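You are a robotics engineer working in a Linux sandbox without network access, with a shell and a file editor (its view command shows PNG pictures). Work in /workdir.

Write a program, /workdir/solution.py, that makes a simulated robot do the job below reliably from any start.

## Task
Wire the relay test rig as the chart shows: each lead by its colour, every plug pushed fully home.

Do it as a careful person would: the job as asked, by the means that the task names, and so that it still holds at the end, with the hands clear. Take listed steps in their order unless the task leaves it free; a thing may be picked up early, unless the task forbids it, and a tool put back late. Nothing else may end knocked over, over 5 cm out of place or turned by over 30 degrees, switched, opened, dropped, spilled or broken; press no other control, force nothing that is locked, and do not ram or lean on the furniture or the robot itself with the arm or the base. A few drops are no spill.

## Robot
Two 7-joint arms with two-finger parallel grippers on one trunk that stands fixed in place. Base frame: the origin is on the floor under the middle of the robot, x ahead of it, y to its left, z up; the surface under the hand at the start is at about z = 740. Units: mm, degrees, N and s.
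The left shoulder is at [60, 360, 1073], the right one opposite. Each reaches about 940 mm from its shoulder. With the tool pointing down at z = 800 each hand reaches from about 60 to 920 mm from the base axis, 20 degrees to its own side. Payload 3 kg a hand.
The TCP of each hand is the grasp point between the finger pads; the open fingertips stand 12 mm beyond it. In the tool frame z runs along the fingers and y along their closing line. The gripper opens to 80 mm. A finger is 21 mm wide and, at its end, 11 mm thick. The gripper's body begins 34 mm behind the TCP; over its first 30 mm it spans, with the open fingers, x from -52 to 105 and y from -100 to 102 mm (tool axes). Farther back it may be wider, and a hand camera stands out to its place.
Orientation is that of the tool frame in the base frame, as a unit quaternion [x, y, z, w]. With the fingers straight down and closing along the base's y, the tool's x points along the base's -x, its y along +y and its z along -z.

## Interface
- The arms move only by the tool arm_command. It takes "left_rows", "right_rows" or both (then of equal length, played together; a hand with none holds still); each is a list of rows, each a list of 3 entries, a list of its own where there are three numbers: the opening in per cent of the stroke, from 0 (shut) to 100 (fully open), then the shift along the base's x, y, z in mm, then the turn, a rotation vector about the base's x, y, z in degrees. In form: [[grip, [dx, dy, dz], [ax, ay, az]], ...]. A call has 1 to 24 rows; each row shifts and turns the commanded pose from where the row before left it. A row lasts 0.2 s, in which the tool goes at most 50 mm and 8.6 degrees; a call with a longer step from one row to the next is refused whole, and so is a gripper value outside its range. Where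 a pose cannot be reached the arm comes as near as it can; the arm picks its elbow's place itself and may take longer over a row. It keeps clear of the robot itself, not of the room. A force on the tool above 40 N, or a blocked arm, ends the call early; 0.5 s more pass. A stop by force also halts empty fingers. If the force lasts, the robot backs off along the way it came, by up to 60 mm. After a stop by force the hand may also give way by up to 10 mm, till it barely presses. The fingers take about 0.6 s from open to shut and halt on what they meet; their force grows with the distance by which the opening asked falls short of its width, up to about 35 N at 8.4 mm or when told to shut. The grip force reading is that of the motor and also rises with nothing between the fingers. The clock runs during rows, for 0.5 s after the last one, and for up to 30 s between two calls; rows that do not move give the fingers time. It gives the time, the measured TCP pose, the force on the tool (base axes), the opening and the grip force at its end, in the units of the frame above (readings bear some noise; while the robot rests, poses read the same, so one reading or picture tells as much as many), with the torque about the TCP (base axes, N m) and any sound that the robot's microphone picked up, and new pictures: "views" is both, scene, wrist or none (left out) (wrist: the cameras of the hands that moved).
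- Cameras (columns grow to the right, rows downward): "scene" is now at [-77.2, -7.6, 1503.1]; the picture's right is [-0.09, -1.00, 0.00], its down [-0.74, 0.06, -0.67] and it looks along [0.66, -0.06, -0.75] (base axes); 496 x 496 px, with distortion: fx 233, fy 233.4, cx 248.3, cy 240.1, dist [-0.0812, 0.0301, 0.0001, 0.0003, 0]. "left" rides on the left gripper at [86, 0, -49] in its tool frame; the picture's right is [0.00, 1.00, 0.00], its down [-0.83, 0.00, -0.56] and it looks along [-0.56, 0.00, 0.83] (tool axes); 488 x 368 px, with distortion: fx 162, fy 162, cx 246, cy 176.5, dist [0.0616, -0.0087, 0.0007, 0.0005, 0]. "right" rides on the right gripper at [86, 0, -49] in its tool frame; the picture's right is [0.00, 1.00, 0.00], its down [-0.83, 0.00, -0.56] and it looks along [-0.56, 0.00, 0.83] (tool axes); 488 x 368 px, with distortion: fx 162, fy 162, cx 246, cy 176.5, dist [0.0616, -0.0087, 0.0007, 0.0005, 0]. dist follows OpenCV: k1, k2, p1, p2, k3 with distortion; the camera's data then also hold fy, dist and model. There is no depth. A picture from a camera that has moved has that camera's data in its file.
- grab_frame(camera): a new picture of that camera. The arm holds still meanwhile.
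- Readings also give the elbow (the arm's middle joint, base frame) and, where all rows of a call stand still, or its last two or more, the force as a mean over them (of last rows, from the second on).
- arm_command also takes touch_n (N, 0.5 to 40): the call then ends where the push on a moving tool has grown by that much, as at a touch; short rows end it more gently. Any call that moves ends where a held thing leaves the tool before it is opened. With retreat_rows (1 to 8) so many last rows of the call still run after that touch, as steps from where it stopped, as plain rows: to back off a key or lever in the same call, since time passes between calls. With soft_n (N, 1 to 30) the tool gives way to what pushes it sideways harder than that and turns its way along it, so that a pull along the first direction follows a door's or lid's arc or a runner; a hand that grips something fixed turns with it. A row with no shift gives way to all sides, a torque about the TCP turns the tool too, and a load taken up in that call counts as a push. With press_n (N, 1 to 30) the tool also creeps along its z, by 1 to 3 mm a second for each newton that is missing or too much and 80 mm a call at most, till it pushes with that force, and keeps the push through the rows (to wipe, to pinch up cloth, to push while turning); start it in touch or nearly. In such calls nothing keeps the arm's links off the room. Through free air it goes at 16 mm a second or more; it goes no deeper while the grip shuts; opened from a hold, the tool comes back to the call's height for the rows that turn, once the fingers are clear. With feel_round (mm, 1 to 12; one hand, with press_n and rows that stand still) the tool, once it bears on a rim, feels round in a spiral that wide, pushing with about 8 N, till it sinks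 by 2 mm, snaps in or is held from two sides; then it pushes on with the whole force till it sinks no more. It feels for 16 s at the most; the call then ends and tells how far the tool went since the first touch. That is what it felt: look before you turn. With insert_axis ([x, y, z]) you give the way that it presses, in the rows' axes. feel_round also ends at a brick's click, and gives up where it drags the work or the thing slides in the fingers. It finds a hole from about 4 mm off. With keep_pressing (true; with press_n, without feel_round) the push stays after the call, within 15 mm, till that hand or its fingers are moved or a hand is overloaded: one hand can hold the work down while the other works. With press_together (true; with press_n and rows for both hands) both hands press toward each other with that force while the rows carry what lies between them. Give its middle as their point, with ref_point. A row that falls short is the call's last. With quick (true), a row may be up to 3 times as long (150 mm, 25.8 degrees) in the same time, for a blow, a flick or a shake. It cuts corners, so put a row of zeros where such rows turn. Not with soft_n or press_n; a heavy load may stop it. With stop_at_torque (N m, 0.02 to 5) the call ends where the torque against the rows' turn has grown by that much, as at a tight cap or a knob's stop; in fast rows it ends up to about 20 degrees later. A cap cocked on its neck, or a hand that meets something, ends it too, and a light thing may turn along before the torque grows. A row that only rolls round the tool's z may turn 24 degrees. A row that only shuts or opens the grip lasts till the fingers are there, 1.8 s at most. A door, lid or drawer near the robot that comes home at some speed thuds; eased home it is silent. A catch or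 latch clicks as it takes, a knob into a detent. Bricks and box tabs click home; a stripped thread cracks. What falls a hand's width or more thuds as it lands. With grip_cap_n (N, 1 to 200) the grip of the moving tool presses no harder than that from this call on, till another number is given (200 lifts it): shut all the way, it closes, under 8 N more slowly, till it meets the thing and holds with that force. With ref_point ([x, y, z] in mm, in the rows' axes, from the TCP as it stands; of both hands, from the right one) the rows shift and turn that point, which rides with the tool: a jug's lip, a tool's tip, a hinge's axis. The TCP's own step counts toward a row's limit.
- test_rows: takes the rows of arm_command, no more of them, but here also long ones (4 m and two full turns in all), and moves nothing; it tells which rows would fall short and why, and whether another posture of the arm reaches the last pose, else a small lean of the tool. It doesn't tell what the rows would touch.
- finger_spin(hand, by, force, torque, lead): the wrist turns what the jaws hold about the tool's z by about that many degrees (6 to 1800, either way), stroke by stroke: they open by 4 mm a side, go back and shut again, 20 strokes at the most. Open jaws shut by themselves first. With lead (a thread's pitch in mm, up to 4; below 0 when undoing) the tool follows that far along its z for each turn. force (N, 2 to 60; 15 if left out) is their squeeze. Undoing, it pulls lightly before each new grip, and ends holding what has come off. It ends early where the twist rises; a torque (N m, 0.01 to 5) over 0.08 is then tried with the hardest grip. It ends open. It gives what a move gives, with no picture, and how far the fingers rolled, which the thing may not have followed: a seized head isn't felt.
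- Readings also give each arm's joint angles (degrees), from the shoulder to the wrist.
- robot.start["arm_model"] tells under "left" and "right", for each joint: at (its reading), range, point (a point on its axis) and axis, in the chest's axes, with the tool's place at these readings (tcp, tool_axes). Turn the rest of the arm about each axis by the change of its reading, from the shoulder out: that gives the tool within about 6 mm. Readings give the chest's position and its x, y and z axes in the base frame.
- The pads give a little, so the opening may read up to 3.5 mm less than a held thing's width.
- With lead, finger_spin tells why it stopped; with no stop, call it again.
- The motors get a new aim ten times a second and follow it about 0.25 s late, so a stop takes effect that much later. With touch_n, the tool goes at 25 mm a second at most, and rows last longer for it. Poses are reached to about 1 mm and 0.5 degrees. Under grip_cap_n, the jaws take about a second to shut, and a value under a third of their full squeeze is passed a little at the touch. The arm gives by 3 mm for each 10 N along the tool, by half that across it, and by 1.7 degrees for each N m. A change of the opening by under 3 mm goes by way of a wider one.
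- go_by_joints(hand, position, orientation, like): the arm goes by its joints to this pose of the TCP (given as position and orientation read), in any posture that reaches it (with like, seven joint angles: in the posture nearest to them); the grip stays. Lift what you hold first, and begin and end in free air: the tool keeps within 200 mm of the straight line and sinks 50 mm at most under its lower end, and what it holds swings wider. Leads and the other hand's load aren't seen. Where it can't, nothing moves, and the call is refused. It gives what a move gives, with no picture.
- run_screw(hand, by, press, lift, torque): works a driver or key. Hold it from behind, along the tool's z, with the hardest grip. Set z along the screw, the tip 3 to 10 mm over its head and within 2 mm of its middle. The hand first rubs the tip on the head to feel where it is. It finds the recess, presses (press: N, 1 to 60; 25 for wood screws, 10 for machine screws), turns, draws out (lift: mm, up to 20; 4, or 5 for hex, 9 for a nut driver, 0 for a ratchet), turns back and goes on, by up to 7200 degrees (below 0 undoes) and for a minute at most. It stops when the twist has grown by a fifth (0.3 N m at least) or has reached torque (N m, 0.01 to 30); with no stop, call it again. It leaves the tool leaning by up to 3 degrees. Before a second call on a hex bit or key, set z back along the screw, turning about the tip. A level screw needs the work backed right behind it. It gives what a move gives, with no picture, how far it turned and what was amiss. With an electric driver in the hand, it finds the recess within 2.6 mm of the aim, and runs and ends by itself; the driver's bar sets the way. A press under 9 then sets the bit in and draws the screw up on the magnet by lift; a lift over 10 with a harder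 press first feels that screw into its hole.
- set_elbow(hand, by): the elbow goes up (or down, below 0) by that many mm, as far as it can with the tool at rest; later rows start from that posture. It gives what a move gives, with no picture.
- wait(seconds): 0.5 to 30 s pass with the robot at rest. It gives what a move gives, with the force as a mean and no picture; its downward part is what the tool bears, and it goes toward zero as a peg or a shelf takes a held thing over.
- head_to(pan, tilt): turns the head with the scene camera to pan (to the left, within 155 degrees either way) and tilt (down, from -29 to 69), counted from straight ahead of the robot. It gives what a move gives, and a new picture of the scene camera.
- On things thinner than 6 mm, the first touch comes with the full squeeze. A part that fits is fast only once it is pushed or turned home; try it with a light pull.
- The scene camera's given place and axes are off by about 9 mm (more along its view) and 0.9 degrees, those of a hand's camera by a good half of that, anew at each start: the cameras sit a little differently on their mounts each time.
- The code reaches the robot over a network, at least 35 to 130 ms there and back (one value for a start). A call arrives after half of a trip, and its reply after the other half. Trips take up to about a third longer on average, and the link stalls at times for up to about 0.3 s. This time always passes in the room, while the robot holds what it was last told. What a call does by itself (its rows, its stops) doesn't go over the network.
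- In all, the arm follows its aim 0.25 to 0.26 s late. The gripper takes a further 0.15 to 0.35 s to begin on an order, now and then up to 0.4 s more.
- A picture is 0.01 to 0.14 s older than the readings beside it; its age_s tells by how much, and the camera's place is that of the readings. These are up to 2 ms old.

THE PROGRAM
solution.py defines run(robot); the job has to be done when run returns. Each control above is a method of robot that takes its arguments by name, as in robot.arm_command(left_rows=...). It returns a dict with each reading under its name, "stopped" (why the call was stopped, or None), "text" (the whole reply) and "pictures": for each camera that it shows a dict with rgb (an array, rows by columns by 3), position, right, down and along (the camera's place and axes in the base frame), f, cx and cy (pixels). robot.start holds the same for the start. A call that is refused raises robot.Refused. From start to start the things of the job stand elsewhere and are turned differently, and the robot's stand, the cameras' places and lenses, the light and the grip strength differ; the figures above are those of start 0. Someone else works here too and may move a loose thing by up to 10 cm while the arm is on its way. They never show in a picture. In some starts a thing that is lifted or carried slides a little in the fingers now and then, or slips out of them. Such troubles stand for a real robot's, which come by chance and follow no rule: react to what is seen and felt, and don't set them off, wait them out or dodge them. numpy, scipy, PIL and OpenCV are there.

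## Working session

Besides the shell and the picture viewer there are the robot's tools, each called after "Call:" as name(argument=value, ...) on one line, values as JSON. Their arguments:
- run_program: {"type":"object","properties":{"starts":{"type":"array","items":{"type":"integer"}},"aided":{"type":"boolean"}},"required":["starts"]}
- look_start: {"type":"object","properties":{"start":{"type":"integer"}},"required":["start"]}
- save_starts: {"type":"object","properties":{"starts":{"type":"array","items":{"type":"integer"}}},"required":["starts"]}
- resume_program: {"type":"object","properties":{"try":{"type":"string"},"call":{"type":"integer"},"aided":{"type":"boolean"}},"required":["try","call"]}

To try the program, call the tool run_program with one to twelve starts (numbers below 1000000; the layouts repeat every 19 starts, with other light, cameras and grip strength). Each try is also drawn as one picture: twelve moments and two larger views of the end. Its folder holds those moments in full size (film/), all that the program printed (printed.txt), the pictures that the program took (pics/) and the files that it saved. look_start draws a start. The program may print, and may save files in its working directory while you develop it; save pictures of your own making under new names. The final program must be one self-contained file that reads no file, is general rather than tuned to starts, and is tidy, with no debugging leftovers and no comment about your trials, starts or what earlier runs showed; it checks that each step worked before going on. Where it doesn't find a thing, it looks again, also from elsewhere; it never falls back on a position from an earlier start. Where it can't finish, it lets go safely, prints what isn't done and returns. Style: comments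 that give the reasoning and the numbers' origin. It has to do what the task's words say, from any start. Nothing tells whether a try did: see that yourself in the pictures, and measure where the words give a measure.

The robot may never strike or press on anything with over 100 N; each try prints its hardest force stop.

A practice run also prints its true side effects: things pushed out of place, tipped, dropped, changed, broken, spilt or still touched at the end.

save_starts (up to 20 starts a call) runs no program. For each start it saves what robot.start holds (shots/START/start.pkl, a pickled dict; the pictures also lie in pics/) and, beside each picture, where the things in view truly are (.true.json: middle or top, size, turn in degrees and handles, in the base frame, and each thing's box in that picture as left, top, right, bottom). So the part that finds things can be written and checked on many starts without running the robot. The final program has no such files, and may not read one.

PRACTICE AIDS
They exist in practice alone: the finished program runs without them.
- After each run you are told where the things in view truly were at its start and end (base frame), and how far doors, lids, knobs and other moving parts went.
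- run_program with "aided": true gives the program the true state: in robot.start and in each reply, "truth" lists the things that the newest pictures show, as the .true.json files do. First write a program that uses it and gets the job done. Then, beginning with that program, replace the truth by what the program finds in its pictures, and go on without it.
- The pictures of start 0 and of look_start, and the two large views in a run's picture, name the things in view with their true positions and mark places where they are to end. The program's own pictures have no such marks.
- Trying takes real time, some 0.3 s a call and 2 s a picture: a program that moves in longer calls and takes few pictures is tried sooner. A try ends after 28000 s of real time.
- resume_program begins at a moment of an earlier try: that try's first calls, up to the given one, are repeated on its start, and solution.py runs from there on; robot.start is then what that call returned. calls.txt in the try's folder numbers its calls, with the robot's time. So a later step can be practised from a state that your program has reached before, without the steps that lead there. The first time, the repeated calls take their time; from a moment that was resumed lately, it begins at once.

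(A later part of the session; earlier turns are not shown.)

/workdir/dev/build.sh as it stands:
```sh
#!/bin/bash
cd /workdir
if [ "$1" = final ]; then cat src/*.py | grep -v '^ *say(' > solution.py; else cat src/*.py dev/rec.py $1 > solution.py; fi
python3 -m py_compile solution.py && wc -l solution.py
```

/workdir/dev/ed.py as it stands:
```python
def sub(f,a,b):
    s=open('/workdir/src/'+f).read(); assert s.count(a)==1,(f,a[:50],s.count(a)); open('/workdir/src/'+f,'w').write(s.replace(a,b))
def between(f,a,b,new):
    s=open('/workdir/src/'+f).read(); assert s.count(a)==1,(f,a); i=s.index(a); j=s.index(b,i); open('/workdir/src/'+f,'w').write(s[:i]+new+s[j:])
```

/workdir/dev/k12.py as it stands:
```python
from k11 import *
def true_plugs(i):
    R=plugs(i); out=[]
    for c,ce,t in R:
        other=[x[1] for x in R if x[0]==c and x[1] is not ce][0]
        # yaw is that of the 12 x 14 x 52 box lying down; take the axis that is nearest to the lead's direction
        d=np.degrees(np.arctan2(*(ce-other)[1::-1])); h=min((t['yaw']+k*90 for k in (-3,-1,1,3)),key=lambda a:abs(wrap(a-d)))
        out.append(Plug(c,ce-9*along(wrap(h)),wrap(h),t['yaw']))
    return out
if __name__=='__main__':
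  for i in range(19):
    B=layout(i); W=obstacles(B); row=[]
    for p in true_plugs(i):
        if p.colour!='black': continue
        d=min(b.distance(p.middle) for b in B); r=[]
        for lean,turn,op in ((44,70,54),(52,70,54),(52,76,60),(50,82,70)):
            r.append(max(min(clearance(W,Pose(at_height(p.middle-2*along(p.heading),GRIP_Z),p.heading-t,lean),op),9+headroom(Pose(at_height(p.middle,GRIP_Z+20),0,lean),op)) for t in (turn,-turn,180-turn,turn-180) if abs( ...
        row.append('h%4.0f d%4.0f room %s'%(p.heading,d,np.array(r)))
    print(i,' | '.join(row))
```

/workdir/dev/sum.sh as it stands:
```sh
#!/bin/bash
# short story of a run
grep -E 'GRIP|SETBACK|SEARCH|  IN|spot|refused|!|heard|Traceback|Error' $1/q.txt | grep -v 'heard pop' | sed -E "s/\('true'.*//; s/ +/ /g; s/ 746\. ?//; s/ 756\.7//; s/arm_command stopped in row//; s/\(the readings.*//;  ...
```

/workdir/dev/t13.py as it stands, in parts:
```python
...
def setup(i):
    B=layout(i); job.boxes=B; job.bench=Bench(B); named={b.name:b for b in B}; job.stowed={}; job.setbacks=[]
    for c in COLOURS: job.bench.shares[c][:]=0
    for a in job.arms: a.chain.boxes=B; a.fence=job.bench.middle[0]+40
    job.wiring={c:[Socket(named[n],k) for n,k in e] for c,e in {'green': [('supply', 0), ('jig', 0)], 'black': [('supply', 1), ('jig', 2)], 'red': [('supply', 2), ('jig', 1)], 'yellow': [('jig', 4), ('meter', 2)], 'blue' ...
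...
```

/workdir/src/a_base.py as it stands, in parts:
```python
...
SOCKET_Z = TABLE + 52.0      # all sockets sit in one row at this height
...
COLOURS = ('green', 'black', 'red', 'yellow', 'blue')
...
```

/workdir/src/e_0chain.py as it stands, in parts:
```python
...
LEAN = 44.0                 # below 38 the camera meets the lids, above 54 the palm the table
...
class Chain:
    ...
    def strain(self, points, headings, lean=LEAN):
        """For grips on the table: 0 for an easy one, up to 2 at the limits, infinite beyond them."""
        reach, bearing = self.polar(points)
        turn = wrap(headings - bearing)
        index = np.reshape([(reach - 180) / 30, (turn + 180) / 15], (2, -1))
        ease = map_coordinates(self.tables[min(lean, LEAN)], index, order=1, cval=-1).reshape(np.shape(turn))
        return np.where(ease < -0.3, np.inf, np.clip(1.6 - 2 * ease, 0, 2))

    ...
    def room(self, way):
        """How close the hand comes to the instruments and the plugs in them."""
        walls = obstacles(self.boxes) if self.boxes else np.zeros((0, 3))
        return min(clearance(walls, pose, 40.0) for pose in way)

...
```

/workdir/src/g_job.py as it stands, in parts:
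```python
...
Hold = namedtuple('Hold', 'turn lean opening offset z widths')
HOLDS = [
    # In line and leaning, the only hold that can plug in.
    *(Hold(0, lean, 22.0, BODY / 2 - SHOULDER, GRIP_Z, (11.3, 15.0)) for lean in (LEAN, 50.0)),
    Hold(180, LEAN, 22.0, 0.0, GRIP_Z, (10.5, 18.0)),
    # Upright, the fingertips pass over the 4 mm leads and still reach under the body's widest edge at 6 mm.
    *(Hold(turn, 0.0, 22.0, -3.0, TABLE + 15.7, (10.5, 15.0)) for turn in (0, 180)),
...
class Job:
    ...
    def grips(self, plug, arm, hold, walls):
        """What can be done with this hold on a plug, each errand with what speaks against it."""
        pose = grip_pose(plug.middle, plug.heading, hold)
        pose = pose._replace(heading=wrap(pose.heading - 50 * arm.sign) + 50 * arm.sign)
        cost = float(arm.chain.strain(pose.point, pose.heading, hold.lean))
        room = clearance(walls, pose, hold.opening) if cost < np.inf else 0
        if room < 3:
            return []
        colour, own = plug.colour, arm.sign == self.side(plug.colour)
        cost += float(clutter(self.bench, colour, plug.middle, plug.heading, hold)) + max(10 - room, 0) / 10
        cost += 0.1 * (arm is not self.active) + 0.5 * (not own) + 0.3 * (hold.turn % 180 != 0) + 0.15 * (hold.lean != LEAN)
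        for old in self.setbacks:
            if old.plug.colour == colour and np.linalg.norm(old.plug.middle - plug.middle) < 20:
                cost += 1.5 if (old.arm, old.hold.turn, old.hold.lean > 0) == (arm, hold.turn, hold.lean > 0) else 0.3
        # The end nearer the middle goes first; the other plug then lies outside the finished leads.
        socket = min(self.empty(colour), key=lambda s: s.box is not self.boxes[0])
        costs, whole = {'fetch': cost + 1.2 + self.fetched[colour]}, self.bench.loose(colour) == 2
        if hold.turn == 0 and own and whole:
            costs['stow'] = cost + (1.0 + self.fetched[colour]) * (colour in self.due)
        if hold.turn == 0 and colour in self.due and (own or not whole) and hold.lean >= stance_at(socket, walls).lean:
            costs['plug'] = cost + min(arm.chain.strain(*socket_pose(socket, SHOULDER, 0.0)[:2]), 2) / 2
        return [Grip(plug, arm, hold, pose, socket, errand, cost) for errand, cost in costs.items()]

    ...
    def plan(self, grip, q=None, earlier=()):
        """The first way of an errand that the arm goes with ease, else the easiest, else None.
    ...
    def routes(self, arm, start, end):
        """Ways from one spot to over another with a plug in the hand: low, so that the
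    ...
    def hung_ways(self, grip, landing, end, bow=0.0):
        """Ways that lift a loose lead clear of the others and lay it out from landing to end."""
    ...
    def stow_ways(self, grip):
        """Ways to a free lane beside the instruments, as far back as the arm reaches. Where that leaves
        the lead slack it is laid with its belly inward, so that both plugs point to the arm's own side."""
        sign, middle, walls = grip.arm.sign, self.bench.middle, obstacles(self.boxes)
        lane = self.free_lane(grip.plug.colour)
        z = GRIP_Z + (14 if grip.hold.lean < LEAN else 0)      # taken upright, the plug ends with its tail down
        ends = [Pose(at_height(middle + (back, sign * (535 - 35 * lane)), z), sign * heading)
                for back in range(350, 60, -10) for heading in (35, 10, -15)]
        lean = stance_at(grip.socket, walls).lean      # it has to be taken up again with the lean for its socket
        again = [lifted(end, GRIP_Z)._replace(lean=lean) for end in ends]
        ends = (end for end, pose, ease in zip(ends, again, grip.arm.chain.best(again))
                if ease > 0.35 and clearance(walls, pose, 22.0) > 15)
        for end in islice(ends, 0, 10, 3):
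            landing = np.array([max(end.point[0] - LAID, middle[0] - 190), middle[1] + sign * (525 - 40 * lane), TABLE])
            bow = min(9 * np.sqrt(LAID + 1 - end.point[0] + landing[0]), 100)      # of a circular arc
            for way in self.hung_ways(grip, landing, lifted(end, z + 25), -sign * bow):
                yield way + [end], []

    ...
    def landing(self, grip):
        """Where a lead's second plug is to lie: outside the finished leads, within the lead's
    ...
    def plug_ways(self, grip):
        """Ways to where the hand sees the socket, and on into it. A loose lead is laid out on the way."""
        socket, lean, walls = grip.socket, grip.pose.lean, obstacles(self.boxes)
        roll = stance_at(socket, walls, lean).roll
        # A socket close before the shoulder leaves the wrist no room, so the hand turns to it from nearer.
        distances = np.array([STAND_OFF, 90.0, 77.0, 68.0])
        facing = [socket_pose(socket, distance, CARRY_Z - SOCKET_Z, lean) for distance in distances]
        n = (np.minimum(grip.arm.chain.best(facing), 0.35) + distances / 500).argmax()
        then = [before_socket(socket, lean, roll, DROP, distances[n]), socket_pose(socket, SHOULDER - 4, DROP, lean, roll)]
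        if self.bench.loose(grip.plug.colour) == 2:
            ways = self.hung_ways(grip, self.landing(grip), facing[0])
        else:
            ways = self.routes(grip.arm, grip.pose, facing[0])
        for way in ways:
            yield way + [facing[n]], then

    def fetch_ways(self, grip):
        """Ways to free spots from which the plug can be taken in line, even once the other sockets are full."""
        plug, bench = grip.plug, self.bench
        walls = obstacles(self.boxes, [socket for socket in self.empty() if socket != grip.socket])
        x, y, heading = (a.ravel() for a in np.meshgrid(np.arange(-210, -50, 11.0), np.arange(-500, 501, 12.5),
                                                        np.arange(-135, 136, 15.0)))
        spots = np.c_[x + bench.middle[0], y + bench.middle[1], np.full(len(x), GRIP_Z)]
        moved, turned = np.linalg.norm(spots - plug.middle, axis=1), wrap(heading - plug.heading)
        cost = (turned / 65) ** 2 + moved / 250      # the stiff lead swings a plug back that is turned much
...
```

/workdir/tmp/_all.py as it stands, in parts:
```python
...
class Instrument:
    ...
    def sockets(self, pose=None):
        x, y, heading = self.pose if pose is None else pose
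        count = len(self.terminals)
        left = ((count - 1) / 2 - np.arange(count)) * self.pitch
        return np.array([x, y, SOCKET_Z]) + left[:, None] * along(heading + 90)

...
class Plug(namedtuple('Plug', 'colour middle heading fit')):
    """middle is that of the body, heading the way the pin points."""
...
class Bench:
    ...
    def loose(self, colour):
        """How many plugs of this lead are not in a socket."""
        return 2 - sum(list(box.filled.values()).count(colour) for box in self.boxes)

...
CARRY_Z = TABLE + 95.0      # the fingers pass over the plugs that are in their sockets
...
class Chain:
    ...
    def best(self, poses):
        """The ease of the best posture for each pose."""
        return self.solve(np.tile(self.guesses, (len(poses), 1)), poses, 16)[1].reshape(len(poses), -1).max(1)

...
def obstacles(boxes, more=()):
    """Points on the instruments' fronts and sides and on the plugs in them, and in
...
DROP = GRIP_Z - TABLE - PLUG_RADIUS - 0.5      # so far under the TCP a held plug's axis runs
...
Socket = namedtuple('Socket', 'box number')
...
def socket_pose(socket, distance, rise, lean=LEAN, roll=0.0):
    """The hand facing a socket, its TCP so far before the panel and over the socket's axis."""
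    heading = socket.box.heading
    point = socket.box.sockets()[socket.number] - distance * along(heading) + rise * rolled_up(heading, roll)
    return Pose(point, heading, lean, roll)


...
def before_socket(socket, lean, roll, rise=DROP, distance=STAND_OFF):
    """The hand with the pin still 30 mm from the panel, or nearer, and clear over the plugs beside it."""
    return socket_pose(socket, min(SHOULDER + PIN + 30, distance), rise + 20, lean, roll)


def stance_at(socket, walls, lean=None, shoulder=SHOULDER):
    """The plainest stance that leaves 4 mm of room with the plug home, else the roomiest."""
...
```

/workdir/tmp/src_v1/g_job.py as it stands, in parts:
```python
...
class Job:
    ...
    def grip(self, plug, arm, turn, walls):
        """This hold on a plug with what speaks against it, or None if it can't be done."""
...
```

View /workdir/tmp/a.png

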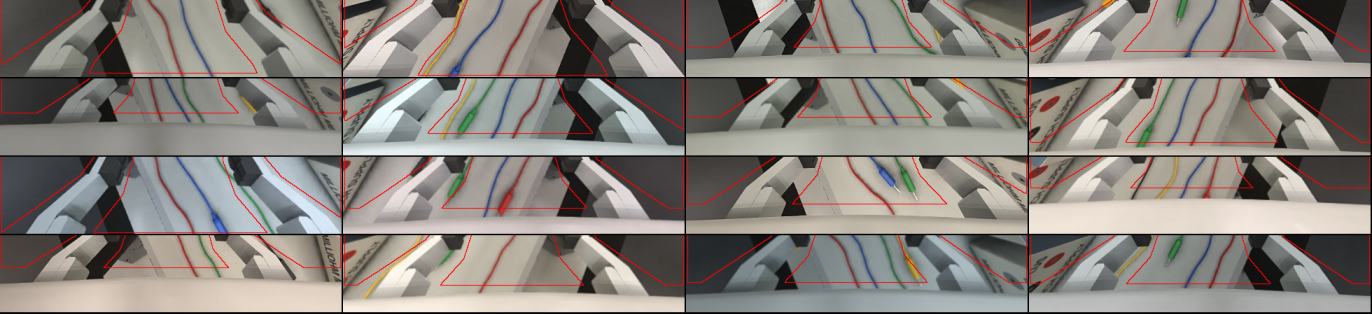

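```bash
cd /workdir; dev/build.sh; cd dev; cat > t31.py <<'EOF'
from t13 import *
for i in (8,17,9,11,16):
    setup(i); m=job.bench.middle
    for name,k,arm,fill in (('meter',2,1,[1]),('meter',1,1,[2]),('supply',0,0,[1]),('supply',2,0,[1])):
        box=[b for b in job.boxes if b.name==name][0]; box.filled={f:'red' for f in fill}; s=Socket(box,k); walls=obstacles(job.boxes); ch=job.arms[arm].chain
        out=[]
        for lean in (44.,41.,39.):
            st=stance_at(s,walls,lean)
            e=ch.best([socket_pose(s,d,CARRY_Z-SOCKET_Z,lean) for d in (105,77,68)]+[before_socket(s,lean,st.roll,DROP,68.)])
            out.append('%d: room %.0f roll %d e %s'%(lean,st.room,st.roll,(e*10).round().astype(int)))
        if 1: print(i,name,k,' | '.join(out))
        box.filled={}
EOF
python3 t31.py | grep -vE '44: room [0-9]+ roll 0 e \[ ?([4-9]|10) '
```

```text
1746 solution.py
init 10.30665636062622
8 meter 2 44: room 7 roll 0 e [-6  0  1  2] | 41: room 6 roll 0 e [-5  1  2  3] | 39: room 3 roll 0 e [-1  3  4  4]
8 meter 1 44: room 7 roll 0 e [-2  2  3  4] | 41: room 6 roll 0 e [-1  3  3  4] | 39: room 3 roll 0 e [0 3 4 5]
17 meter 2 44: room 7 roll 0 e [0 3 5 6] | 41: room 6 roll 0 e [3 6 7 7] | 39: room 3 roll 0 e [3 8 9 8]
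17 meter 1 44: room 7 roll 0 e [-1  5  6  4] | 41: room 6 roll 0 e [0 6 7 7] | 39: room 3 roll 0 e [1 6 8 9]
17 supply 2 44: room 3 roll -10 e [10 10 10 10] | 41: room 3 roll -10 e [10 10 10 10] | 39: room 1 roll -10 e [10 10 10 10]
9 meter 2 44: room 7 roll 0 e [-1  4  4  5] | 41: room 6 roll 0 e [0 4 4 5] | 39: room 3 roll 0 e [1 4 5 5]
9 meter 1 44: room 3 roll 10 e [3 5 7 7] | 41: room 3 roll 10 e [4 6 8 8] | 39: room 0 roll 10 e [4 7 8 8]
9 supply 0 44: room 7 roll 0 e [-2  3  4  5] | 41: room 6 roll 0 e [-1  4  4  5] | 39: room 3 roll 0 e [0 4 5 5]
11 meter 2 44: room 7 roll 0 e [0 4 4 5] | 41: room 6 roll 0 e [1 4 5 6] | 39: room 3 roll 0 e [2 5 6 6]
11 meter 1 44: room 3 roll 10 e [3 5 7 7] | 41: room 3 roll 10 e [4 6 8 8] | 39: room 0 roll 10 e [4 7 8 9]
11 supply 0 44: room 7 roll 0 e [-1  3  4  5] | 41: room 6 roll 0 e [0 4 4 5] | 39: room 3 roll 0 e [1 4 5 6]
11 supply 2 44: room 3 roll -10 e [ 6  9 10 10] | 41: room 3 roll -10 e [ 7 10 10 10] | 39: room 1 roll -10 e [ 7 10 10 10]
16 meter 2 44: room 7 roll 0 e [-2  3  3  4] | 41: room 6 roll 0 e [0 4 4 5] | 39: room 3 roll 0 e [0 4 4 5]
16 meter 1 44: room 7 roll 0 e [0 4 4 5] | 41: room 6 roll 0 e [1 4 5 6] | 39: room 3 roll 0 e [2 5 5 6]
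16 supply 0 44: room 7 roll 0 e [2 5 6 7] | 41: room 6 roll 0 e [3 6 7 8] | 39: room 3 roll 0 e [4 7 8 9]
16 supply 2 44: room -1 roll -20 e [ 9 10 10 10] | 41: room -1 roll -20 e [10 10 10 10] | 39: room -3 roll -20 e [10 10 10 10]
```

```bash
cd /workdir/dev; cat > t32.py <<'EOF'
from t13 import *
for i,col,first in ((8,'yellow',4),(8,'blue',5),(17,'yellow',4),(9,'yellow',4)):
    setup(i); m=job.bench.middle; job.due=COLOURS; jig,_,meter=[[b for b in job.boxes if b.name==n][0] for n in ('jig','supply','meter')]
    if col=='yellow': jig.filled={5:'blue',4:'yellow'}; meter.filled={1:'blue'}
    else: jig.filled={5:'blue'}
    y0=jig.sockets()[first][1]; t=time.time(); print(i,col,end=' ')
    for dx,dy,h in ((-160,-350,-40),(-160,-350,-60),(-160,-350,-85),(-140,-320,-50),(-120,-365,-60),(-170,-300,-60),(-170,-380,-50)):
        p=Plug(col,np.array([m[0]+dx,y0+dy,746.]),float(h),1.2); out=[]
        for hd in [x for x in HOLDS if x.turn==0 and 0<x.lean<45]:
            for x in job.grips(p,job.arms[1],hd,obstacles(job.boxes)):
                if x.errand=='plug': w=job.plan(x); out.append('%d:%s'%(hd.lean,'%.0f'%(w.ease*10) if w else 'X'))
        print('|',*out,end=' ')
    print('%.0fs'%(time.time()-t))
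EOF
python3 t32.py; cat > p1.py <<'EOF'
from ed import *
G='g_job.py'
sub(G,"for lean in (LEAN, 50.0)),\n    Hold(180","for lean in (LEAN, 50.0, 41.0)),\n    Hold(180")
sub('e_0chain.py',"self.tables[min(lean, LEAN)]","self.tables[lean and LEAN]")
sub(G,"(14 if grip.hold.lean < LEAN else 0)","(0 if grip.hold.lean else 14)")
sub(G,"if hold.turn == 0 and colour in self.due and (own or not whole) and hold.lean >= stance_at(socket, walls).lean:",
"if (hold.turn == 0 and hold.lean and colour in self.due and (own or not whole)\n                and stance_at(socket, walls, hold.lean).room >= min(stance_at(socket, walls).room, 4)):")
between(G,'''        if self.bench.loose(grip.plug.colour) == 2:
            ways = self.hung_ways(grip, self.landing''','''    def fetch_ways''','''        landing = self.landing(grip) if self.bench.loose(grip.plug.colour) == 2 else None
        for via in [facing[n]] + facing[:1] * int(n > 0):
            for way in self.routes(grip.arm, grip.pose, via) if landing is None else self.hung_ways(grip, landing, via):
                if grip.arm.chain.room(way[-6:]) > 4:
                    yield way + [facing[n]], then

''')
EOF
python3 p1.py; rm p1.py; cd ..; dev/build.sh; cd dev; python3 t32.py
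```

```text
init 10.243708610534668
8 yellow | | 44:-0 | 44:X | 44:0 | 44:-1 | | 44:X 8s
8 blue | | 44:X | 44:1 | 44:1 | 44:1 | | 44:1 8s
17 yellow | | 44:1 | 44:2 | 44:1 | 44:2 | | 44:1 8s
9 yellow | | | 44:3 | | 44:3 | | 3s
1746 solution.py
init 10.243412494659424
8 yellow | | 44:-0 41:1 | 44:X 41:1 | 44:0 41:1 | 44:1 41:2 | | 44:X 41:1 47s
8 blue | | 44:2 41:1 | 44:2 41:3 | 44:2 41:2 | 44:3 41:3 | | 44:1 41:2 33s
17 yellow | | 44:1 41:1 | 44:2 41:3 | 44:2 41:1 | 44:3 41:3 | | 44:1 41:2 28s
9 yellow | | | 44:3 41:4 | | 44:3 41:3 | | 5s
```

```bash
cd /workdir/dev; cat > p1.py <<'EOF'
from ed import *
G='g_job.py'
sub(G,"                if grip.arm.chain.room(way[-6:]) > 4:","                if via is facing[0] or grip.arm.chain.room(way[-6:]) > 4:")
sub(G,"    # In line and leaning, the only hold that can plug in.\n","    # In line and leaning, the only hold that can plug in. Less lean eases the wrist close to the shoulder.\n")
EOF
python3 p1.py; rm p1.py; cd ..; dev/build.sh; rm -f runs/032_start{200,202,206,207}/log.pkl; df -h /workdir | tail -1
```

```text
1746 solution.py
/dev/vda        252G  2.5G   79G   3% /
```

Call:
run_program(starts=[236,245,239,231,242,228,229,232], aided=true)

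```text
start 236: the program ran to its end; ended at 1720 s after 1110 calls; force stops 0; side effects: none; picture: runs/033_start236/film.png
truly, at the start (base frame, mm): red test lead middle [299.0, -111.0, 742.0]; red banana plug middle [282.0, 126.0, 746.0], turned -151.0 degrees; red banana plug middle [316.0, -347.0, 746.0], turned 38.0 degrees; blue test lead middle [337.0, -151.0, 742.0]; blue banana plug middle [326.0, 86.0, 746.0], turned -10.0 degrees; blue banana plug middle [350.0, -388.0, 746.0], turned 36.0 degrees; green test lead middle [387.0, -231.0, 742.0]; green banana plug middle [381.0, 6.0, 746.0], turned -147.0 degrees; green banana plug middle [392.0, -468.0, 746.0], turned 145.0 degrees; yellow test lead middle [438.0, -25.0, 742.0]; yellow banana plug middle [460.0, 211.0, 746.0], turned -159.0 degrees; yellow banana plug middle [414.0, -261.0, 746.0], turned 124.0 degrees; black test lead middle [489.0, -229.0, 742.0]; black banana plug middle [492.0, 7.0, 746.0], turned -21.0 degrees; black banana plug middle [489.0, -467.0, 746.0], turned 13.0 degrees; bench supply middle [630.0, 115.0, 802.0], turned -93.0 degrees
truly, at the end (base frame, mm): red test lead middle [415.0, 7.0, 761.0]; red banana plug middle [548.0, -55.0, 792.0], turned 86.0 degrees; red banana plug middle [525.0, 76.0, 792.0], turned 97.0 degrees; blue test lead middle [406.0, -267.0, 762.0]; blue banana plug middle [536.0, -215.0, 792.0], turned 89.0 degrees; blue banana plug middle [517.0, -349.0, 792.0], turned 127.0 degrees; green test lead middle [419.0, 69.0, 765.0]; green banana plug middle [530.0, 166.0, 792.0], turned 87.0 degrees; green banana plug middle [552.0, -16.0, 792.0], turned -95.0 degrees; yellow test lead middle [408.0, -271.0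, 765.0]; yellow banana plug middle [540.0, -175.0, 792.0], turned 87.0 degrees; yellow banana plug middle [511.0, -394.0, 792.0], turned -97.0 degrees; black test lead middle [421.0, 14.0, 765.0]; black banana plug middle [527.0, 122.0, 792.0], turned 104.0 degrees; black banana plug middle [546.0, -95.0, 792.0], turned 85.0 degrees; yellow scrap tray middle [447.0, 840.0, 754.0], turned -90.0 degrees
The rig is wired as the chart shows.

start 245: the program ran to its end; ended at 2131 s after 1392 calls; force stops 0; side effects: none; picture: runs/033_start245/film.png
truly, at the start (base frame, mm): red test lead middle [327.0, -231.0, 742.0]; red banana plug middle [293.0, 4.0, 746.0], turned 173.0 degrees; red banana plug middle [362.0, -465.0, 746.0], turned -8.0 degrees; blue test lead middle [339.0, -6.0, 742.0]; blue banana plug middle [338.0, 230.0, 746.0], turned -18.0 degrees; blue banana plug middle [369.0, -240.0, 746.0], turned 106.0 degrees; green test lead middle [440.0, -34.0, 744.0]; green banana plug middle [495.0, 196.0, 746.0], turned -3.0 degrees; green banana plug middle [398.0, -265.0, 746.0], turned -154.0 degrees; yellow test lead middle [400.0, -48.0, 742.0]; yellow banana plug middle [374.0, 183.0, 746.0], turned 142.0 degrees; yellow banana plug middle [465.0, -274.0, 746.0], turned 83.0 degrees; black test lead middle [458.0, -129.0, 742.0]; black banana plug middle [408.0, 102.0, 746.0], turned 37.0 degrees; black banana plug middle [511.0, -359.0, 746.0], turned 5.0 degrees; bench supply middle [654.0, 100.0, 802.0], turned -90.0 degrees
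truly, at the end (base frame, mm): red test lead middle [411.0, 9.0, 761.0]; red banana plug middle [513.0, -58.0, 792.0], turned 91.0 degrees; red banana plug middle [550.0, 55.0, 792.0], turned 91.0 degrees; blue test lead middle [403.0, -296.0, 764.0]; blue banana plug middle [516.0, -217.0, 792.0], turned 91.0 degrees; blue banana plug middle [535.0, -350.0, 792.0], turned -90.0 degrees; green test lead middle [413.0, 69.0, 765.0]; green banana plug middle [513.0, -17.0, 792.0], turned 91.0 degrees; green banana plug middle [551.0, 145.0, 792.0], turned 117.0 degrees; yellow test lead middle [407.0, -291.0, 766.0]; yellow banana plug middle [535.0, -395.0, 792.0], turned -90.0 degrees; yellow banana plug middle [515.0, -177.0, 792.0], turned 91.0 degrees; black test lead middle [418.0, 17.0, 764.0]; black banana plug middle [551.0, 100.0, 792.0], turned 90.0 degrees; black banana plug middle [514.0, -98.0, 792.0], turned -89.0 degrees; yellow scrap tray middle [447.0, 840.0, 754.0], turned -90.0 degrees
Not done: green plug not home in jig EARTH; black plug not home in jig A2; red plug not home in jig A1; yellow plug not home in jig COM; blue plug not home in jig NO

start 239: the program ran to its end; ended at 1460 s after 900 calls; force stops 0; side effects: none; picture: runs/033_start239/film.png
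truly, at the start (base frame, mm): red test lead middle [285.0, -3.0, 742.0]; red banana plug middle [293.0, 234.0, 746.0], turned -157.0 degrees; red banana plug middle [277.0, -240.0, 746.0], turned 31.0 degrees; blue test lead middle [326.0, -8.0, 742.0]; blue banana plug middle [328.0, 229.0, 746.0], turned -13.0 degrees; blue banana plug middle [327.0, -245.0, 746.0], turned 33.0 degrees; green test lead middle [355.0, -102.0, 742.0]; green banana plug middle [375.0, 134.0, 746.0], turned -154.0 degrees; green banana plug middle [333.0, -338.0, 746.0], turned 138.0 degrees; yellow test lead middle [414.0, 37.0, 742.0]; yellow banana plug middle [380.0, 271.0, 746.0], turned -145.0 degrees; yellow banana plug middle [448.0, -198.0, 746.0], turned 138.0 degrees; black test lead middle [466.0, -80.0, 742.0]; black banana plug middle [455.0, 157.0, 746.0], turned -18.0 degrees; black banana plug middle [480.0, -316.0, 746.0], turned 16.0 degrees; bench supply middle [625.0, 233.0, 802.0], turned -83.0 degrees
truly, at the end (base frame, mm): red test lead middle [395.0, 98.0, 763.0]; red banana plug middle [506.0, 39.0, 792.0], turned 91.0 degrees; red banana plug middle [528.0, 175.0, 792.0], turned 103.0 degrees; blue test lead middle [401.0, -191.0, 761.0]; blue banana plug middle [505.0, -121.0, 792.0], turned -91.0 degrees; blue banana plug middle [536.0, -247.0, 792.0], turned -95.0 degrees; green test lead middle [388.0, 168.0, 768.0]; green banana plug middle [517.0, 264.0, 792.0], turned 98.0 degrees; green banana plug middle [506.0, 79.0, 792.0], turned -90.0 degrees; yellow test lead middle [401.0, -184.0, 767.0]; yellow banana plug middle [531.0, -292.0, 792.0], turned -97.0 degrees; yellow banana plug middle [507.0, -81.0, 792.0], turned 91.0 degrees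; black test lead middle [401.0, 101.0, 763.0]; black banana plug middle [523.0, 220.0, 792.0], turned -94.0 degrees; black banana plug middle [507.0, -1.0, 792.0], turned 90.0 degrees; burnt probe block middle [767.0, 720.0, 758.0], turned -78.0 degrees
The rig is wired as the chart shows.

start 231: the program ran to its end; ended at 1309 s after 806 calls; force stops 0; side effects: none; picture: runs/033_start231/film.png
truly, at the start (base frame, mm): red test lead middle [504.0, -58.0, 742.0]; red banana plug middle [490.0, 179.0, 746.0], turned -151.0 degrees; red banana plug middle [518.0, -295.0, 746.0], turned 37.0 degrees; blue test lead middle [551.0, 47.0, 742.0]; blue banana plug middle [552.0, 283.0, 746.0], turned -13.0 degrees; blue banana plug middle [552.0, -191.0, 746.0], turned 33.0 degrees; green test lead middle [608.0, -120.0, 742.0]; green banana plug middle [604.0, 107.0, 746.0], turned 166.0 degrees; green banana plug middle [671.0, -344.0, 746.0], turned 16.0 degrees; yellow test lead middle [662.0, 113.0, 743.0]; yellow banana plug middle [675.0, 349.0, 746.0], turned -170.0 degrees; yellow banana plug middle [672.0, -124.0, 747.0], turned -81.0 degrees; black test lead middle [656.0, -92.0, 745.0]; black banana plug middle [676.0, 145.0, 746.0], turned 1.0 degrees; black banana plug middle [628.0, -328.0, 746.0], turned -11.0 degrees; bench supply middle [819.0, 202.0, 802.0], turned -89.0 degrees
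truly, at the end (base frame, mm): red test lead middle [585.0, 98.0, 765.0]; red banana plug middle [716.0, 155.0, 792.0], turned 91.0 degrees; red banana plug middle [705.0, 39.0, 792.0], turned -94.0 degrees; blue test lead middle [582.0, -185.0, 766.0]; blue banana plug middle [720.0, -257.0, 792.0], turned 83.0 degrees; blue banana plug middle [693.0, -121.0, 792.0], turned -95.0 degrees; green test lead middle [592.0, 166.0, 764.0]; green banana plug middle [709.0, 78.0, 792.0], turned -114.0 degrees; green banana plug middle [715.0, 246.0, 792.0], turned -89.0 degrees; yellow test lead middle [594.0, -178.0, 767.0]; yellow banana plug middle [720.0, -302.0, 792.0], turned -92.0 degrees; yellow banana plug middle [696.0, -81.0, 792.0], turned 87.0 degrees; black test lead middle [592.0, 107.0, 765.0]; black banana plug middle [716.0, 201.0, 792.0], turned 103.0 degrees; black banana plug middle [701.0, -1.0, 792.0], turned 86.0 degrees; yellow scrap tray middle [647.0, 940.0, 754.0], turned -90.0 degrees
The rig is wired as the chart shows.

start 242: the program ran to its end; ended at 1234 s after 795 calls; force stops 0; side effects: none; picture: runs/033_start242/film.png
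truly, at the start (base frame, mm): red test lead middle [578.0, -70.0, 743.0]; red banana plug middle [539.0, 159.0, 747.0], turned 117.0 degrees; red banana plug middle [578.0, -307.0, 746.0], turned 13.0 degrees; blue test lead middle [587.0, 155.0, 743.0]; blue banana plug middle [588.0, 390.0, 746.0], turned -151.0 degrees; blue banana plug middle [646.0, -65.0, 747.0], turned -56.0 degrees; green test lead middle [619.0, -9.0, 742.0]; green banana plug middle [628.0, 228.0, 746.0], turned -159.0 degrees; green banana plug middle [609.0, -245.0, 746.0], turned 133.0 degrees; yellow test lead middle [660.0, -10.0, 742.0]; yellow banana plug middle [673.0, 227.0, 746.0], turned -154.0 degrees; yellow banana plug middle [647.0, -246.0, 746.0], turned 104.0 degrees; black test lead middle [729.0, 69.0, 742.0]; black banana plug middle [724.0, 306.0, 746.0], turned -19.0 degrees; black banana plug middle [737.0, -168.0, 746.0], turned 15.0 degrees; bench supply middle [845.0, 259.0, 802.0], turned -88.0 degrees
truly, at the end (base frame, mm): red test lead middle [620.0, 134.0, 762.0]; red banana plug middle [743.0, 211.0, 792.0], turned 86.0 degrees; red banana plug middle [740.0, 81.0, 792.0], turned 97.0 degrees; blue test lead middle [653.0, -163.0, 760.0]; blue banana plug middle [759.0, -78.0, 792.0], turned 97.0 degrees; blue banana plug middle [786.0, -223.0, 792.0], turned -89.0 degrees; green test lead middle [620.0, 200.0, 763.0]; green banana plug middle [735.0, 121.0, 792.0], turned 97.0 degrees; green banana plug middle [741.0, 301.0, 792.0], turned -91.0 degrees; yellow test lead middle [653.0, -156.0, 766.0]; yellow banana plug middle [753.0, -38.0, 792.0], turned 97.0 degrees; yellow banana plug middle [786.0, -268.0, 792.0], turned -90.0 degrees;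 black test lead middle [629.0, 142.0, 762.0]; black banana plug middle [740.0, 256.0, 792.0], turned 92.0 degrees; black banana plug middle [745.0, 42.0, 792.0], turned -108.0 degrees; adapter plate middle [612.0, -960.0, 752.0], turned -86.0 degrees
The rig is wired as the chart shows.

start 228: the program ran to its end; ended at 1667 s after 1006 calls; force stops 0; side effects: none; picture: runs/033_start228/film.png
truly, at the start (base frame, mm): red test lead middle [428.0, 120.0, 744.0]; red banana plug middle [442.0, 355.0, 746.0], turned -1.0 degrees; red banana plug middle [369.0, -106.0, 746.0], turned -29.0 degrees; blue test lead middle [420.0, 103.0, 743.0]; blue banana plug middle [389.0, 334.0, 746.0], turned 8.0 degrees; blue banana plug middle [411.0, -130.0, 746.0], turned 175.0 degrees; green test lead middle [440.0, -41.0, 742.0]; green banana plug middle [456.0, 196.0, 746.0], turned -160.0 degrees; green banana plug middle [423.0, -277.0, 746.0], turned 144.0 degrees; yellow test lead middle [490.0, 22.0, 742.0]; yellow banana plug middle [490.0, 258.0, 746.0], turned -153.0 degrees; yellow banana plug middle [489.0, -215.0, 746.0], turned 130.0 degrees; black test lead middle [522.0, 90.0, 742.0]; black banana plug middle [522.0, 327.0, 746.0], turned -20.0 degrees; black banana plug middle [524.0, -147.0, 746.0], turned 13.0 degrees; bench supply middle [673.0, 270.0, 802.0], turned -92.0 degrees
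truly, at the end (base frame, mm): red test lead middle [462.0, 149.0, 761.0]; red banana plug middle [569.0, 228.0, 792.0], turned 88.0 degrees; red banana plug middle [599.0, 97.0, 792.0], turned 89.0 degrees; blue test lead middle [451.0, -114.0, 767.0]; blue banana plug middle [556.0, -191.0, 792.0], turned 93.0 degrees; blue banana plug middle [589.0, -63.0, 792.0], turned -91.0 degrees; green test lead middle [465.0, 228.0, 765.0]; green banana plug middle [571.0, 318.0, 792.0], turned 99.0 degrees; green banana plug middle [601.0, 137.0, 792.0], turned -94.0 degrees; yellow test lead middle [454.0, -114.0, 764.0]; yellow banana plug middle [550.0, -236.0, 792.0], turned -97.0 degrees; black test lead middle [468.0, 163.0, 767.0]; black banana plug middle [570.0, 273.0, 792.0], turned 84.0 degrees; black banana plug middle [596.0, 57.0, 792.0], turned 84.0 degrees; adapter plate middle [412.0, -960.0, 752.0], turned -86.0 degrees; yellow scrap tray middle [497.0, 990.0, 754.0], turned -90.0 degrees
The rig is wired as the chart shows.

start 229: the program ran to its end; ended at 1373 s after 807 calls; force stops 0; side effects: none; picture: runs/033_start229/film.png
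truly, at the start (base frame, mm): red test lead middle [437.0, -70.0, 743.0]; red banana plug middle [443.0, 167.0, 746.0], turned 100.0 degrees; red banana plug middle [443.0, -307.0, 746.0], turned 172.0 degrees; blue test lead middle [426.0, 30.0, 742.0]; blue banana plug middle [391.0, 263.0, 746.0], turned 17.0 degrees; blue banana plug middle [463.0, -205.0, 746.0], turned 28.0 degrees; green test lead middle [540.0, -118.0, 743.0]; green banana plug middle [488.0, 111.0, 746.0], turned 131.0 degrees; green banana plug middle [558.0, -352.0, 746.0], turned -121.0 degrees; yellow test lead middle [522.0, 5.0, 742.0]; yellow banana plug middle [522.0, 241.0, 746.0], turned 151.0 degrees; yellow banana plug middle [521.0, -232.0, 746.0], turned -142.0 degrees; black test lead middle [577.0, 68.0, 742.0]; black banana plug middle [582.0, 305.0, 746.0], turned -22.0 degrees; black banana plug middle [574.0, -169.0, 746.0], turned 12.0 degrees; bench supply middle [737.0, 229.0, 802.0], turned -78.0 degrees
truly, at the end (base frame, mm): red test lead middle [526.0, 76.0, 764.0]; red banana plug middle [644.0, 164.0, 792.0], turned 102.0 degrees; red banana plug middle [653.0, 35.0, 792.0], turned 100.0 degrees; blue test lead middle [528.0, -179.0, 763.0]; blue banana plug middle [669.0, -124.0, 792.0], turned 96.0 degrees; blue banana plug middle [631.0, -255.0, 792.0], turned -92.0 degrees; green test lead middle [518.0, 134.0, 766.0]; green banana plug middle [626.0, 252.0, 792.0], turned 102.0 degrees; green banana plug middle [649.0, 75.0, 792.0], turned -85.0 degrees; yellow test lead middle [528.0, -191.0, 764.0]; yellow banana plug middle [663.0, -84.0, 792.0], turned 95.0 degrees; yellow banana plug middle [629.0, -299.0, 792.0], turned -94.0 degrees;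 black test lead middle [529.0, 79.0, 765.0]; black banana plug middle [657.0, -5.0, 792.0], turned -87.0 degrees; black banana plug middle [636.0, 208.0, 792.0], turned 102.0 degrees; yellow scrap tray middle [547.0, 940.0, 754.0], turned -90.0 degrees
The rig is wired as the chart shows.

start 232: the program ran to its end; ended at 1340 s after 820 calls; force stops 0; side effects: none; picture: runs/033_start232/film.png
truly, at the start (base frame, mm): red test lead middle [385.0, -9.0, 742.0]; red banana plug middle [370.0, 228.0, 746.0], turned -149.0 degrees; red banana plug middle [399.0, -245.0, 746.0], turned 90.0 degrees; blue test lead middle [457.0, 139.0, 744.0]; blue banana plug middle [500.0, 371.0, 746.0], turned -15.0 degrees; blue banana plug middle [381.0, -85.0, 746.0], turned -113.0 degrees; green test lead middle [459.0, -52.0, 742.0]; green banana plug middle [417.0, 181.0, 746.0], turned 3.0 degrees; green banana plug middle [503.0, -282.0, 746.0], turned -8.0 degrees; yellow test lead middle [449.0, 51.0, 744.0]; yellow banana plug middle [450.0, 287.0, 746.0], turned -14.0 degrees; yellow banana plug middle [444.0, -186.0, 746.0], turned -91.0 degrees; black test lead middle [533.0, 94.0, 742.0]; black banana plug middle [550.0, 330.0, 746.0], turned -25.0 degrees; black banana plug middle [518.0, -143.0, 746.0], turned 9.0 degrees; milliohm meter middle [665.0, -200.0, 802.0], turned -85.0 degrees
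truly, at the end (base frame, mm): red test lead middle [452.0, 141.0, 763.0]; red banana plug middle [565.0, 91.0, 792.0], turned 91.0 degrees; red banana plug middle [587.0, 206.0, 792.0], turned 99.0 degrees; blue test lead middle [445.0, -144.0, 763.0]; green test lead middle [448.0, 194.0, 765.0]; green banana plug middle [575.0, 296.0, 792.0], turned 98.0 degrees; green banana plug middle [565.0, 131.0, 792.0], turned 85.0 degrees; yellow test lead middle [453.0, -144.0, 763.0]; yellow banana plug middle [567.0, -29.0, 792.0], turned 94.0 degrees; black test lead middle [456.0, 145.0, 763.0]; black banana plug middle [581.0, 251.0, 792.0], turned 118.0 degrees; black banana plug middle [567.0, 51.0, 792.0], turned 103.0 degrees; adapter plate middle [412.0, -960.0, 752.0], turned -86.0 degrees; yellow scrap tray middle [497.0, 990.0, 754.0], turned -90.0 degrees
The rig is wired as the chart shows.
```

```bash
cd /workdir; dev/sum.sh runs/033_start245 100; grep -A1 'resight jig' runs/033_start245/q.txt | sed -E 's/ +/ /g' | grep -v '^--' | paste - - ; grep -E 'seat .* jig|pushed' runs/033_start245/q.txt | sed -E 's/ +/ /g' | cut -c1-60| paste - - - | head -40; grep ' survey ' runs/033_start245/q.txt | cut -c1-250
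```

```text
[84] stow red [294 -4] 99 L 0 44 jig 1
[150] stow blue [343 224] 90 R 0 44 jig 5
[214] stow green [ 398 -256] -95 L 0 0 jig 0
[277] stow yellow [380 176] 96 R 0 44 jig 4
[341] stow black [409 93] 99 L 0 0 jig 2
[387] plug yellow [ 457 -577] -179 R 0 44 jig 4 SB
[461] plug yellow [ 444 -168] -15 R 0 44 jig 4 IN True 
[536] fetch yellow [ 367 -530] -53 R -70 44 meter 2
[592] plug yellow [ 452 -534] -40 R 0 44 meter 2 IN True 
[642] plug red [905 419] 31 L 0 44 jig 1 IN True 
[707] plug red [369 265] 74 L 0 44 supply 2 IN True 
[739] plug blue [ 890 -664] -31 R 0 44 jig 5 IN True 
[826] plug blue [ 374 -550] -84 R 0 44 meter 1 IN True 
[875] fetch black [453 318] -173 L 110 44 jig 2
[915] plug black [449 374] -133 L 0 44 jig 2 IN True 
[968] plug black [365 224] 83 L 0 44 supply 1 IN True 
[1001] plug green [464 343] -177 L 0 44 jig 0 IN True 
[1053] plug green [387 287] 75 L 0 44 supply 0 IN True 
[505] resight jig 5 [ 520.7 -116.2 0.4]	[505] [ 520.3 -116.4 0.3]
[683] resight jig 5 [ 520.3 -116.4 0.3]	[683] [ 526.6 -118.4 0.7]
[790] resight jig 2 [ 526.6 -118.4 0.7]	[790] [ 520.5 -116.5 0.4]
[947] resight jig 3 [ 520.5 -116.5 0.4]	[947] [ 526.4 -117.9 0.7]
[1031] resight jig 2 [ 526.4 -117.9 0.7]	[1031] [ 526.7 -119.3 0.6]
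[512] pushed 18.6 [-10.7 -3.6 0.6] [-0.3 0.4 -0.6] snap	[532] seat yellow jig 4 -1.0	[629] pushed 18.4 [-9.5 0.3 -0.1] [0. 0.9 0.3] snap
[690] pushed 10.7 [-10.5 2.6 0.8] [0.5 0.1 1. ] 	[691] pushed 11.7 [-11.5 3.5 -0.4] [ 0.5 -0.2 1.3] 	[692] pushed 13.4 [-10.5 3.6 -2.6] [0.6 0.3 0.9] 
[693] pushed 16.0 [-9.5 3. -5.1] [0.3 1.5 0.9] 	[694] pushed 17.8 [-9.1 2.1 -5.8] [0.3 2.1 0.3] snap	[703] seat red jig 1 0.5
[730] pushed 16.3 [-8. 1.3 0.2] [0. 1. 0.4] snap	[799] pushed 13.7 [-9.2 -3.4 0.4] [ 0. 0.1 -1.1] 	[800] pushed 15.3 [-7.9 -3.1 -1.5] [-0.2 1.2 -1.6] 
[801] pushed 18.8 [-7.8 -2.5 -2.4] [ 0.1 1. -0.5] snap	[817] seat yellow jig 4 0.0	[817] seat blue jig 5 -0.5
[864] pushed 18.5 [-10.8 -2.2 -0.9] [ 0.2 0.6 -0.7] snap	[954] pushed 13.2 [-10.9 1.9 1.2] [0.1 0.7 1.1] 	[955] pushed 16.5 [-8.3 2.6 0.2] [0.4 0.5 0.2] snap
[964] seat red jig 1 0.0	[964] seat black jig 2 0.5	[991] pushed 13.7 [-9.4 2.3 -0.3] [0.2 0.8 0.8] 
[992] pushed 17.5 [-8.7 4.8 -0.9] [0.5 0.4 0.1] snap	[1038] pushed 12.8 [-10.9 2.3 0.4] [0.3 0.2 0.8] 	[1039] pushed 14.4 [-9. 1.4 2.2] [0.6 0.3 0. ] 
[1040] pushed 17.0 [-9.5 1.1 -0.1] [0.4 1. 0.3] snap	[1049] seat red jig 1 0.5	[1049] seat green jig 0 0.5
[1077] pushed 13.5 [-11.4 1.1 0.7] [0. 0.8 0.5] 	[1078] pushed 17.7 [-10.4 1.5 0.1] [0.1 1.3 0.3] snap	[1113] seat yellow jig 4 6.0
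[1113] seat blue jig 5 6.0	[1134] seat yellow jig 4 6.0	[1134] seat blue jig 5 6.5
[1140] pushed 11.6 [-9.6 3.6 0.4] [0.8 1.3 0.7] 	[1141] pushed 11.7 [-9.6 3.5 0.4] [0.4 1. 0.3] 	[1142] pushed 11.9 [-11.7 3.8 -0.5] [0.4 1.9 0.6] 
[1143] pushed 13.1 [-8.6 4.2 -1.2] [0.6 2.1 0.8] 	[1144] pushed 14.2 [-10.8 1.3 1.8] [ 0.5 1.2 -0.1] 	[1145] pushed 14.5 [-9.9 0.8 2.3] [-0.1 1.1 0.7] 
[1146] pushed 14.7 [-9.7 1.8 1.9] [0.2 0.9 0.7] 	[1166] seat yellow jig 4 4.5	[1166] seat blue jig 5 4.5
[1170] seat yellow jig 4 5.0	[1170] seat blue jig 5 4.5	[1176] pushed 11.6 [-10.8 0.9 -0.1] [0.1 0.9 0.1] 
[1177] pushed 11.7 [-11.1 0.9 2.9] [0.3 0.5 0.2] 	[1178] pushed 12.2 [-10.7 1.5 -0.3] [0.3 0.9 0. ] 	[1179] pushed 12.4 [-9.8 2.6 -1.6] [0.5 2.1 0.5] 
[1180] pushed 12.6 [-9.6 2.2 -0.2] [0. 1.6 0.8] 	[1181] pushed 12.6 [-9.9 2. 0.8] [0.6 1.4 1.2] 	[1182] pushed 12.8 [-8.8 2.8 1.6] [0.4 1.2 0.1] 
[1201] seat yellow jig 4 4.5	[1201] seat blue jig 5 4.0	[1207] pushed 13.6 [-9.6 1.9 -0.2] [0.2 1.1 0.7] 
[1208] pushed 13.9 [-11.5 1.5 0.6] [-0.1 0.8 0.5] 	[1209] pushed 14.1 [-10.5 2.8 0.2] [0. 1.4 0.8] 	[1210] pushed 14.4 [-9.9 1.3 0.1] [0.3 1.4 0. ] 
[1211] pushed 14.3 [-10.6 2.1 -0.2] [-0.1 1.6 0.5] 	[1212] pushed 14.7 [-9.6 2.6 -0.4] [0.2 1.1 0.4] 	[1213] pushed 15.1 [-9.6 2. 0.4] [0.4 1.5 0.2] 
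[1231] seat yellow jig 4 4.5	[1231] seat blue jig 5 4.0	[1234] seat red jig 1 5.0
[1234] seat black jig 2 5.0	[1239] pushed 13.4 [-10.5 1.3 0.4] [ 0. 0.6 -0.1] 	[1240] pushed 13.6 [-12.1 1.2 0.5] [0.3 1. 0.1] 
[1241] pushed 13.7 [-10.5 2.3 0.7] [0.2 1.2 0.7] 	[1242] pushed 13.9 [-11.8 1.4 0.3] [0.1 1.6 0.8] 	[1243] pushed 14.4 [-10.8 3.4 -1.4] [0.4 1.9 0.8] 
[1244] pushed 14.5 [-10.4 3.1 0.3] [0.3 2.1 0.9] 	[1245] pushed 14.7 [-11. 4.8 0.8] [0.3 1.8 1.3] 	[1256] seat red jig 1 4.5
[1256] seat black jig 2 4.5	[1261] pushed 12.4 [-10.9 1. 0.7] [ 0.2 0.5 -0.1] 	[1262] pushed 12.5 [-9.8 2.6 -0.4] [0.4 1.1 0.3] 
[1263] pushed 12.7 [-8.1 2.6 0.2] [0.2 1.7 0.5] 	[1264] pushed 12.9 [-11.2 1. -1.1] [0.2 1.7 0.5] 	[1265] pushed 13.1 [-9.1 2.7 -2.1] [-0.4 2. 0.7] 
[1266] pushed 13.2 [-9.2 2.7 -1.8] [0. 1.5 1.1] 	[1267] pushed 13.3 [-8.4 2.8 -2.2] [0.2 1.3 0.8] 	[1277] seat red jig 1 4.5
[1277] seat black jig 2 4.0	[1280] seat red jig 1 4.5	[1280] seat black jig 2 4.5
[1280] seat green jig 0 5.0	[1285] pushed 12.5 [-11.1 -1.2 0.5] [ 0.1 0.4 -0.2] 	[1286] pushed 12.5 [-13.1 -2.8 1.7] [-0.3 0.8 -0.5] 
[1287] pushed 12.6 [-9.6 0. 0. ] [-0.2 1.3 -0.4] 	[1288] pushed 12.8 [-11. -3.9 -1.8] [-0.2 2.4 -1.4] 	[1289] pushed 13.2 [-12.2 -3.3 -1.6] [-0.3 2.2 -0.9] 
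[1290] pushed 13.6 [-11.8 -2.9 -1.9] [-0.3 2. -0.5] 	[1291] pushed 14.0 [-8.4 -0.9 -0.7] [-0.1 1.9 0.2] 	[1304] seat red jig 1 4.5
[1304] seat black jig 2 4.0	[1304] seat green jig 0 4.5	[1309] pushed 12.6 [-9.2 1. 2.7] [-0.2 0. -0.1] 
[1310] pushed 12.7 [-8.8 0.1 2. ] [0.2 0.8 0.1] 	[1311] pushed 12.8 [-8.2 1.5 0.1] [-0.1 1.4 0.6] 	[1312] pushed 13.0 [-9. 1.6 -0.4] [0.1 1.5 0.9] 
[1313] pushed 12.9 [-8.7 0.6 -1.1] [-0.1 1.2 1.2] 	[1314] pushed 13.1 [-10.9 0.9 1.4] [0. 1.2 0.7] 	[1315] pushed 13.3 [-9.5 0.4 0.2] [-0.2 1.2 0.2] 
[1325] seat red jig 1 4.5	[1325] seat black jig 2 4.0	[1325] seat green jig 0 4.5
[1328] seat red jig 1 4.5	[1328] seat green jig 0 4.5	[1333] pushed 13.4 [-9.1 1.8 0.6] [0.3 0.8 0.3] 
[1334] pushed 13.9 [-10.6 0.2 -0.6] [-0.1 1.7 -0.4] 	[1335] pushed 13.9 [-8.2 0.6 -0.5] [0. 0.8 0.4] 	[1336] pushed 14.1 [-10.4 0.9 -1.5] [0.1 2.2 0.2] 
[1337] pushed 14.3 [-10.2 1.2 -3.2] [ 0.3 2.7 -0.1] 	[1338] pushed 14.6 [-11.2 1.8 -1.7] [ 0.5 2.6 -0.3] 	[1339] pushed 14.9 [-10.8 1.1 -1.9] [0. 2.4 0.4] 
[1350] seat red jig 1 4.5	[1350] seat green jig 0 4.5	[1355] pushed 15.8 [-8.9 1.2 3.6] [ 0.2 -0.1 0.2] 
[1356] pushed 15.9 [-10.5 0.8 0.5] [0.4 0.1 0.4] 	[1357] pushed 15.9 [-8.8 2.4 0.9] [-0.1 1. 1.1] 	[1358] pushed 16.2 [-9.7 1.6 0.1] [0.3 1.2 0.4] 
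[69] survey 23 median 0.07 max 0.19 [array([ 520.7, -116.2,    0.4]), array([559.3, 100.4,  -0. ]), array([ 543. , -350. ,    0.1])] [array([ 0.,  0., -0.,  0., -0.,  0.]), array([-2. , -2.3, -5. ,  0. , -0.5, -0.6])]
```

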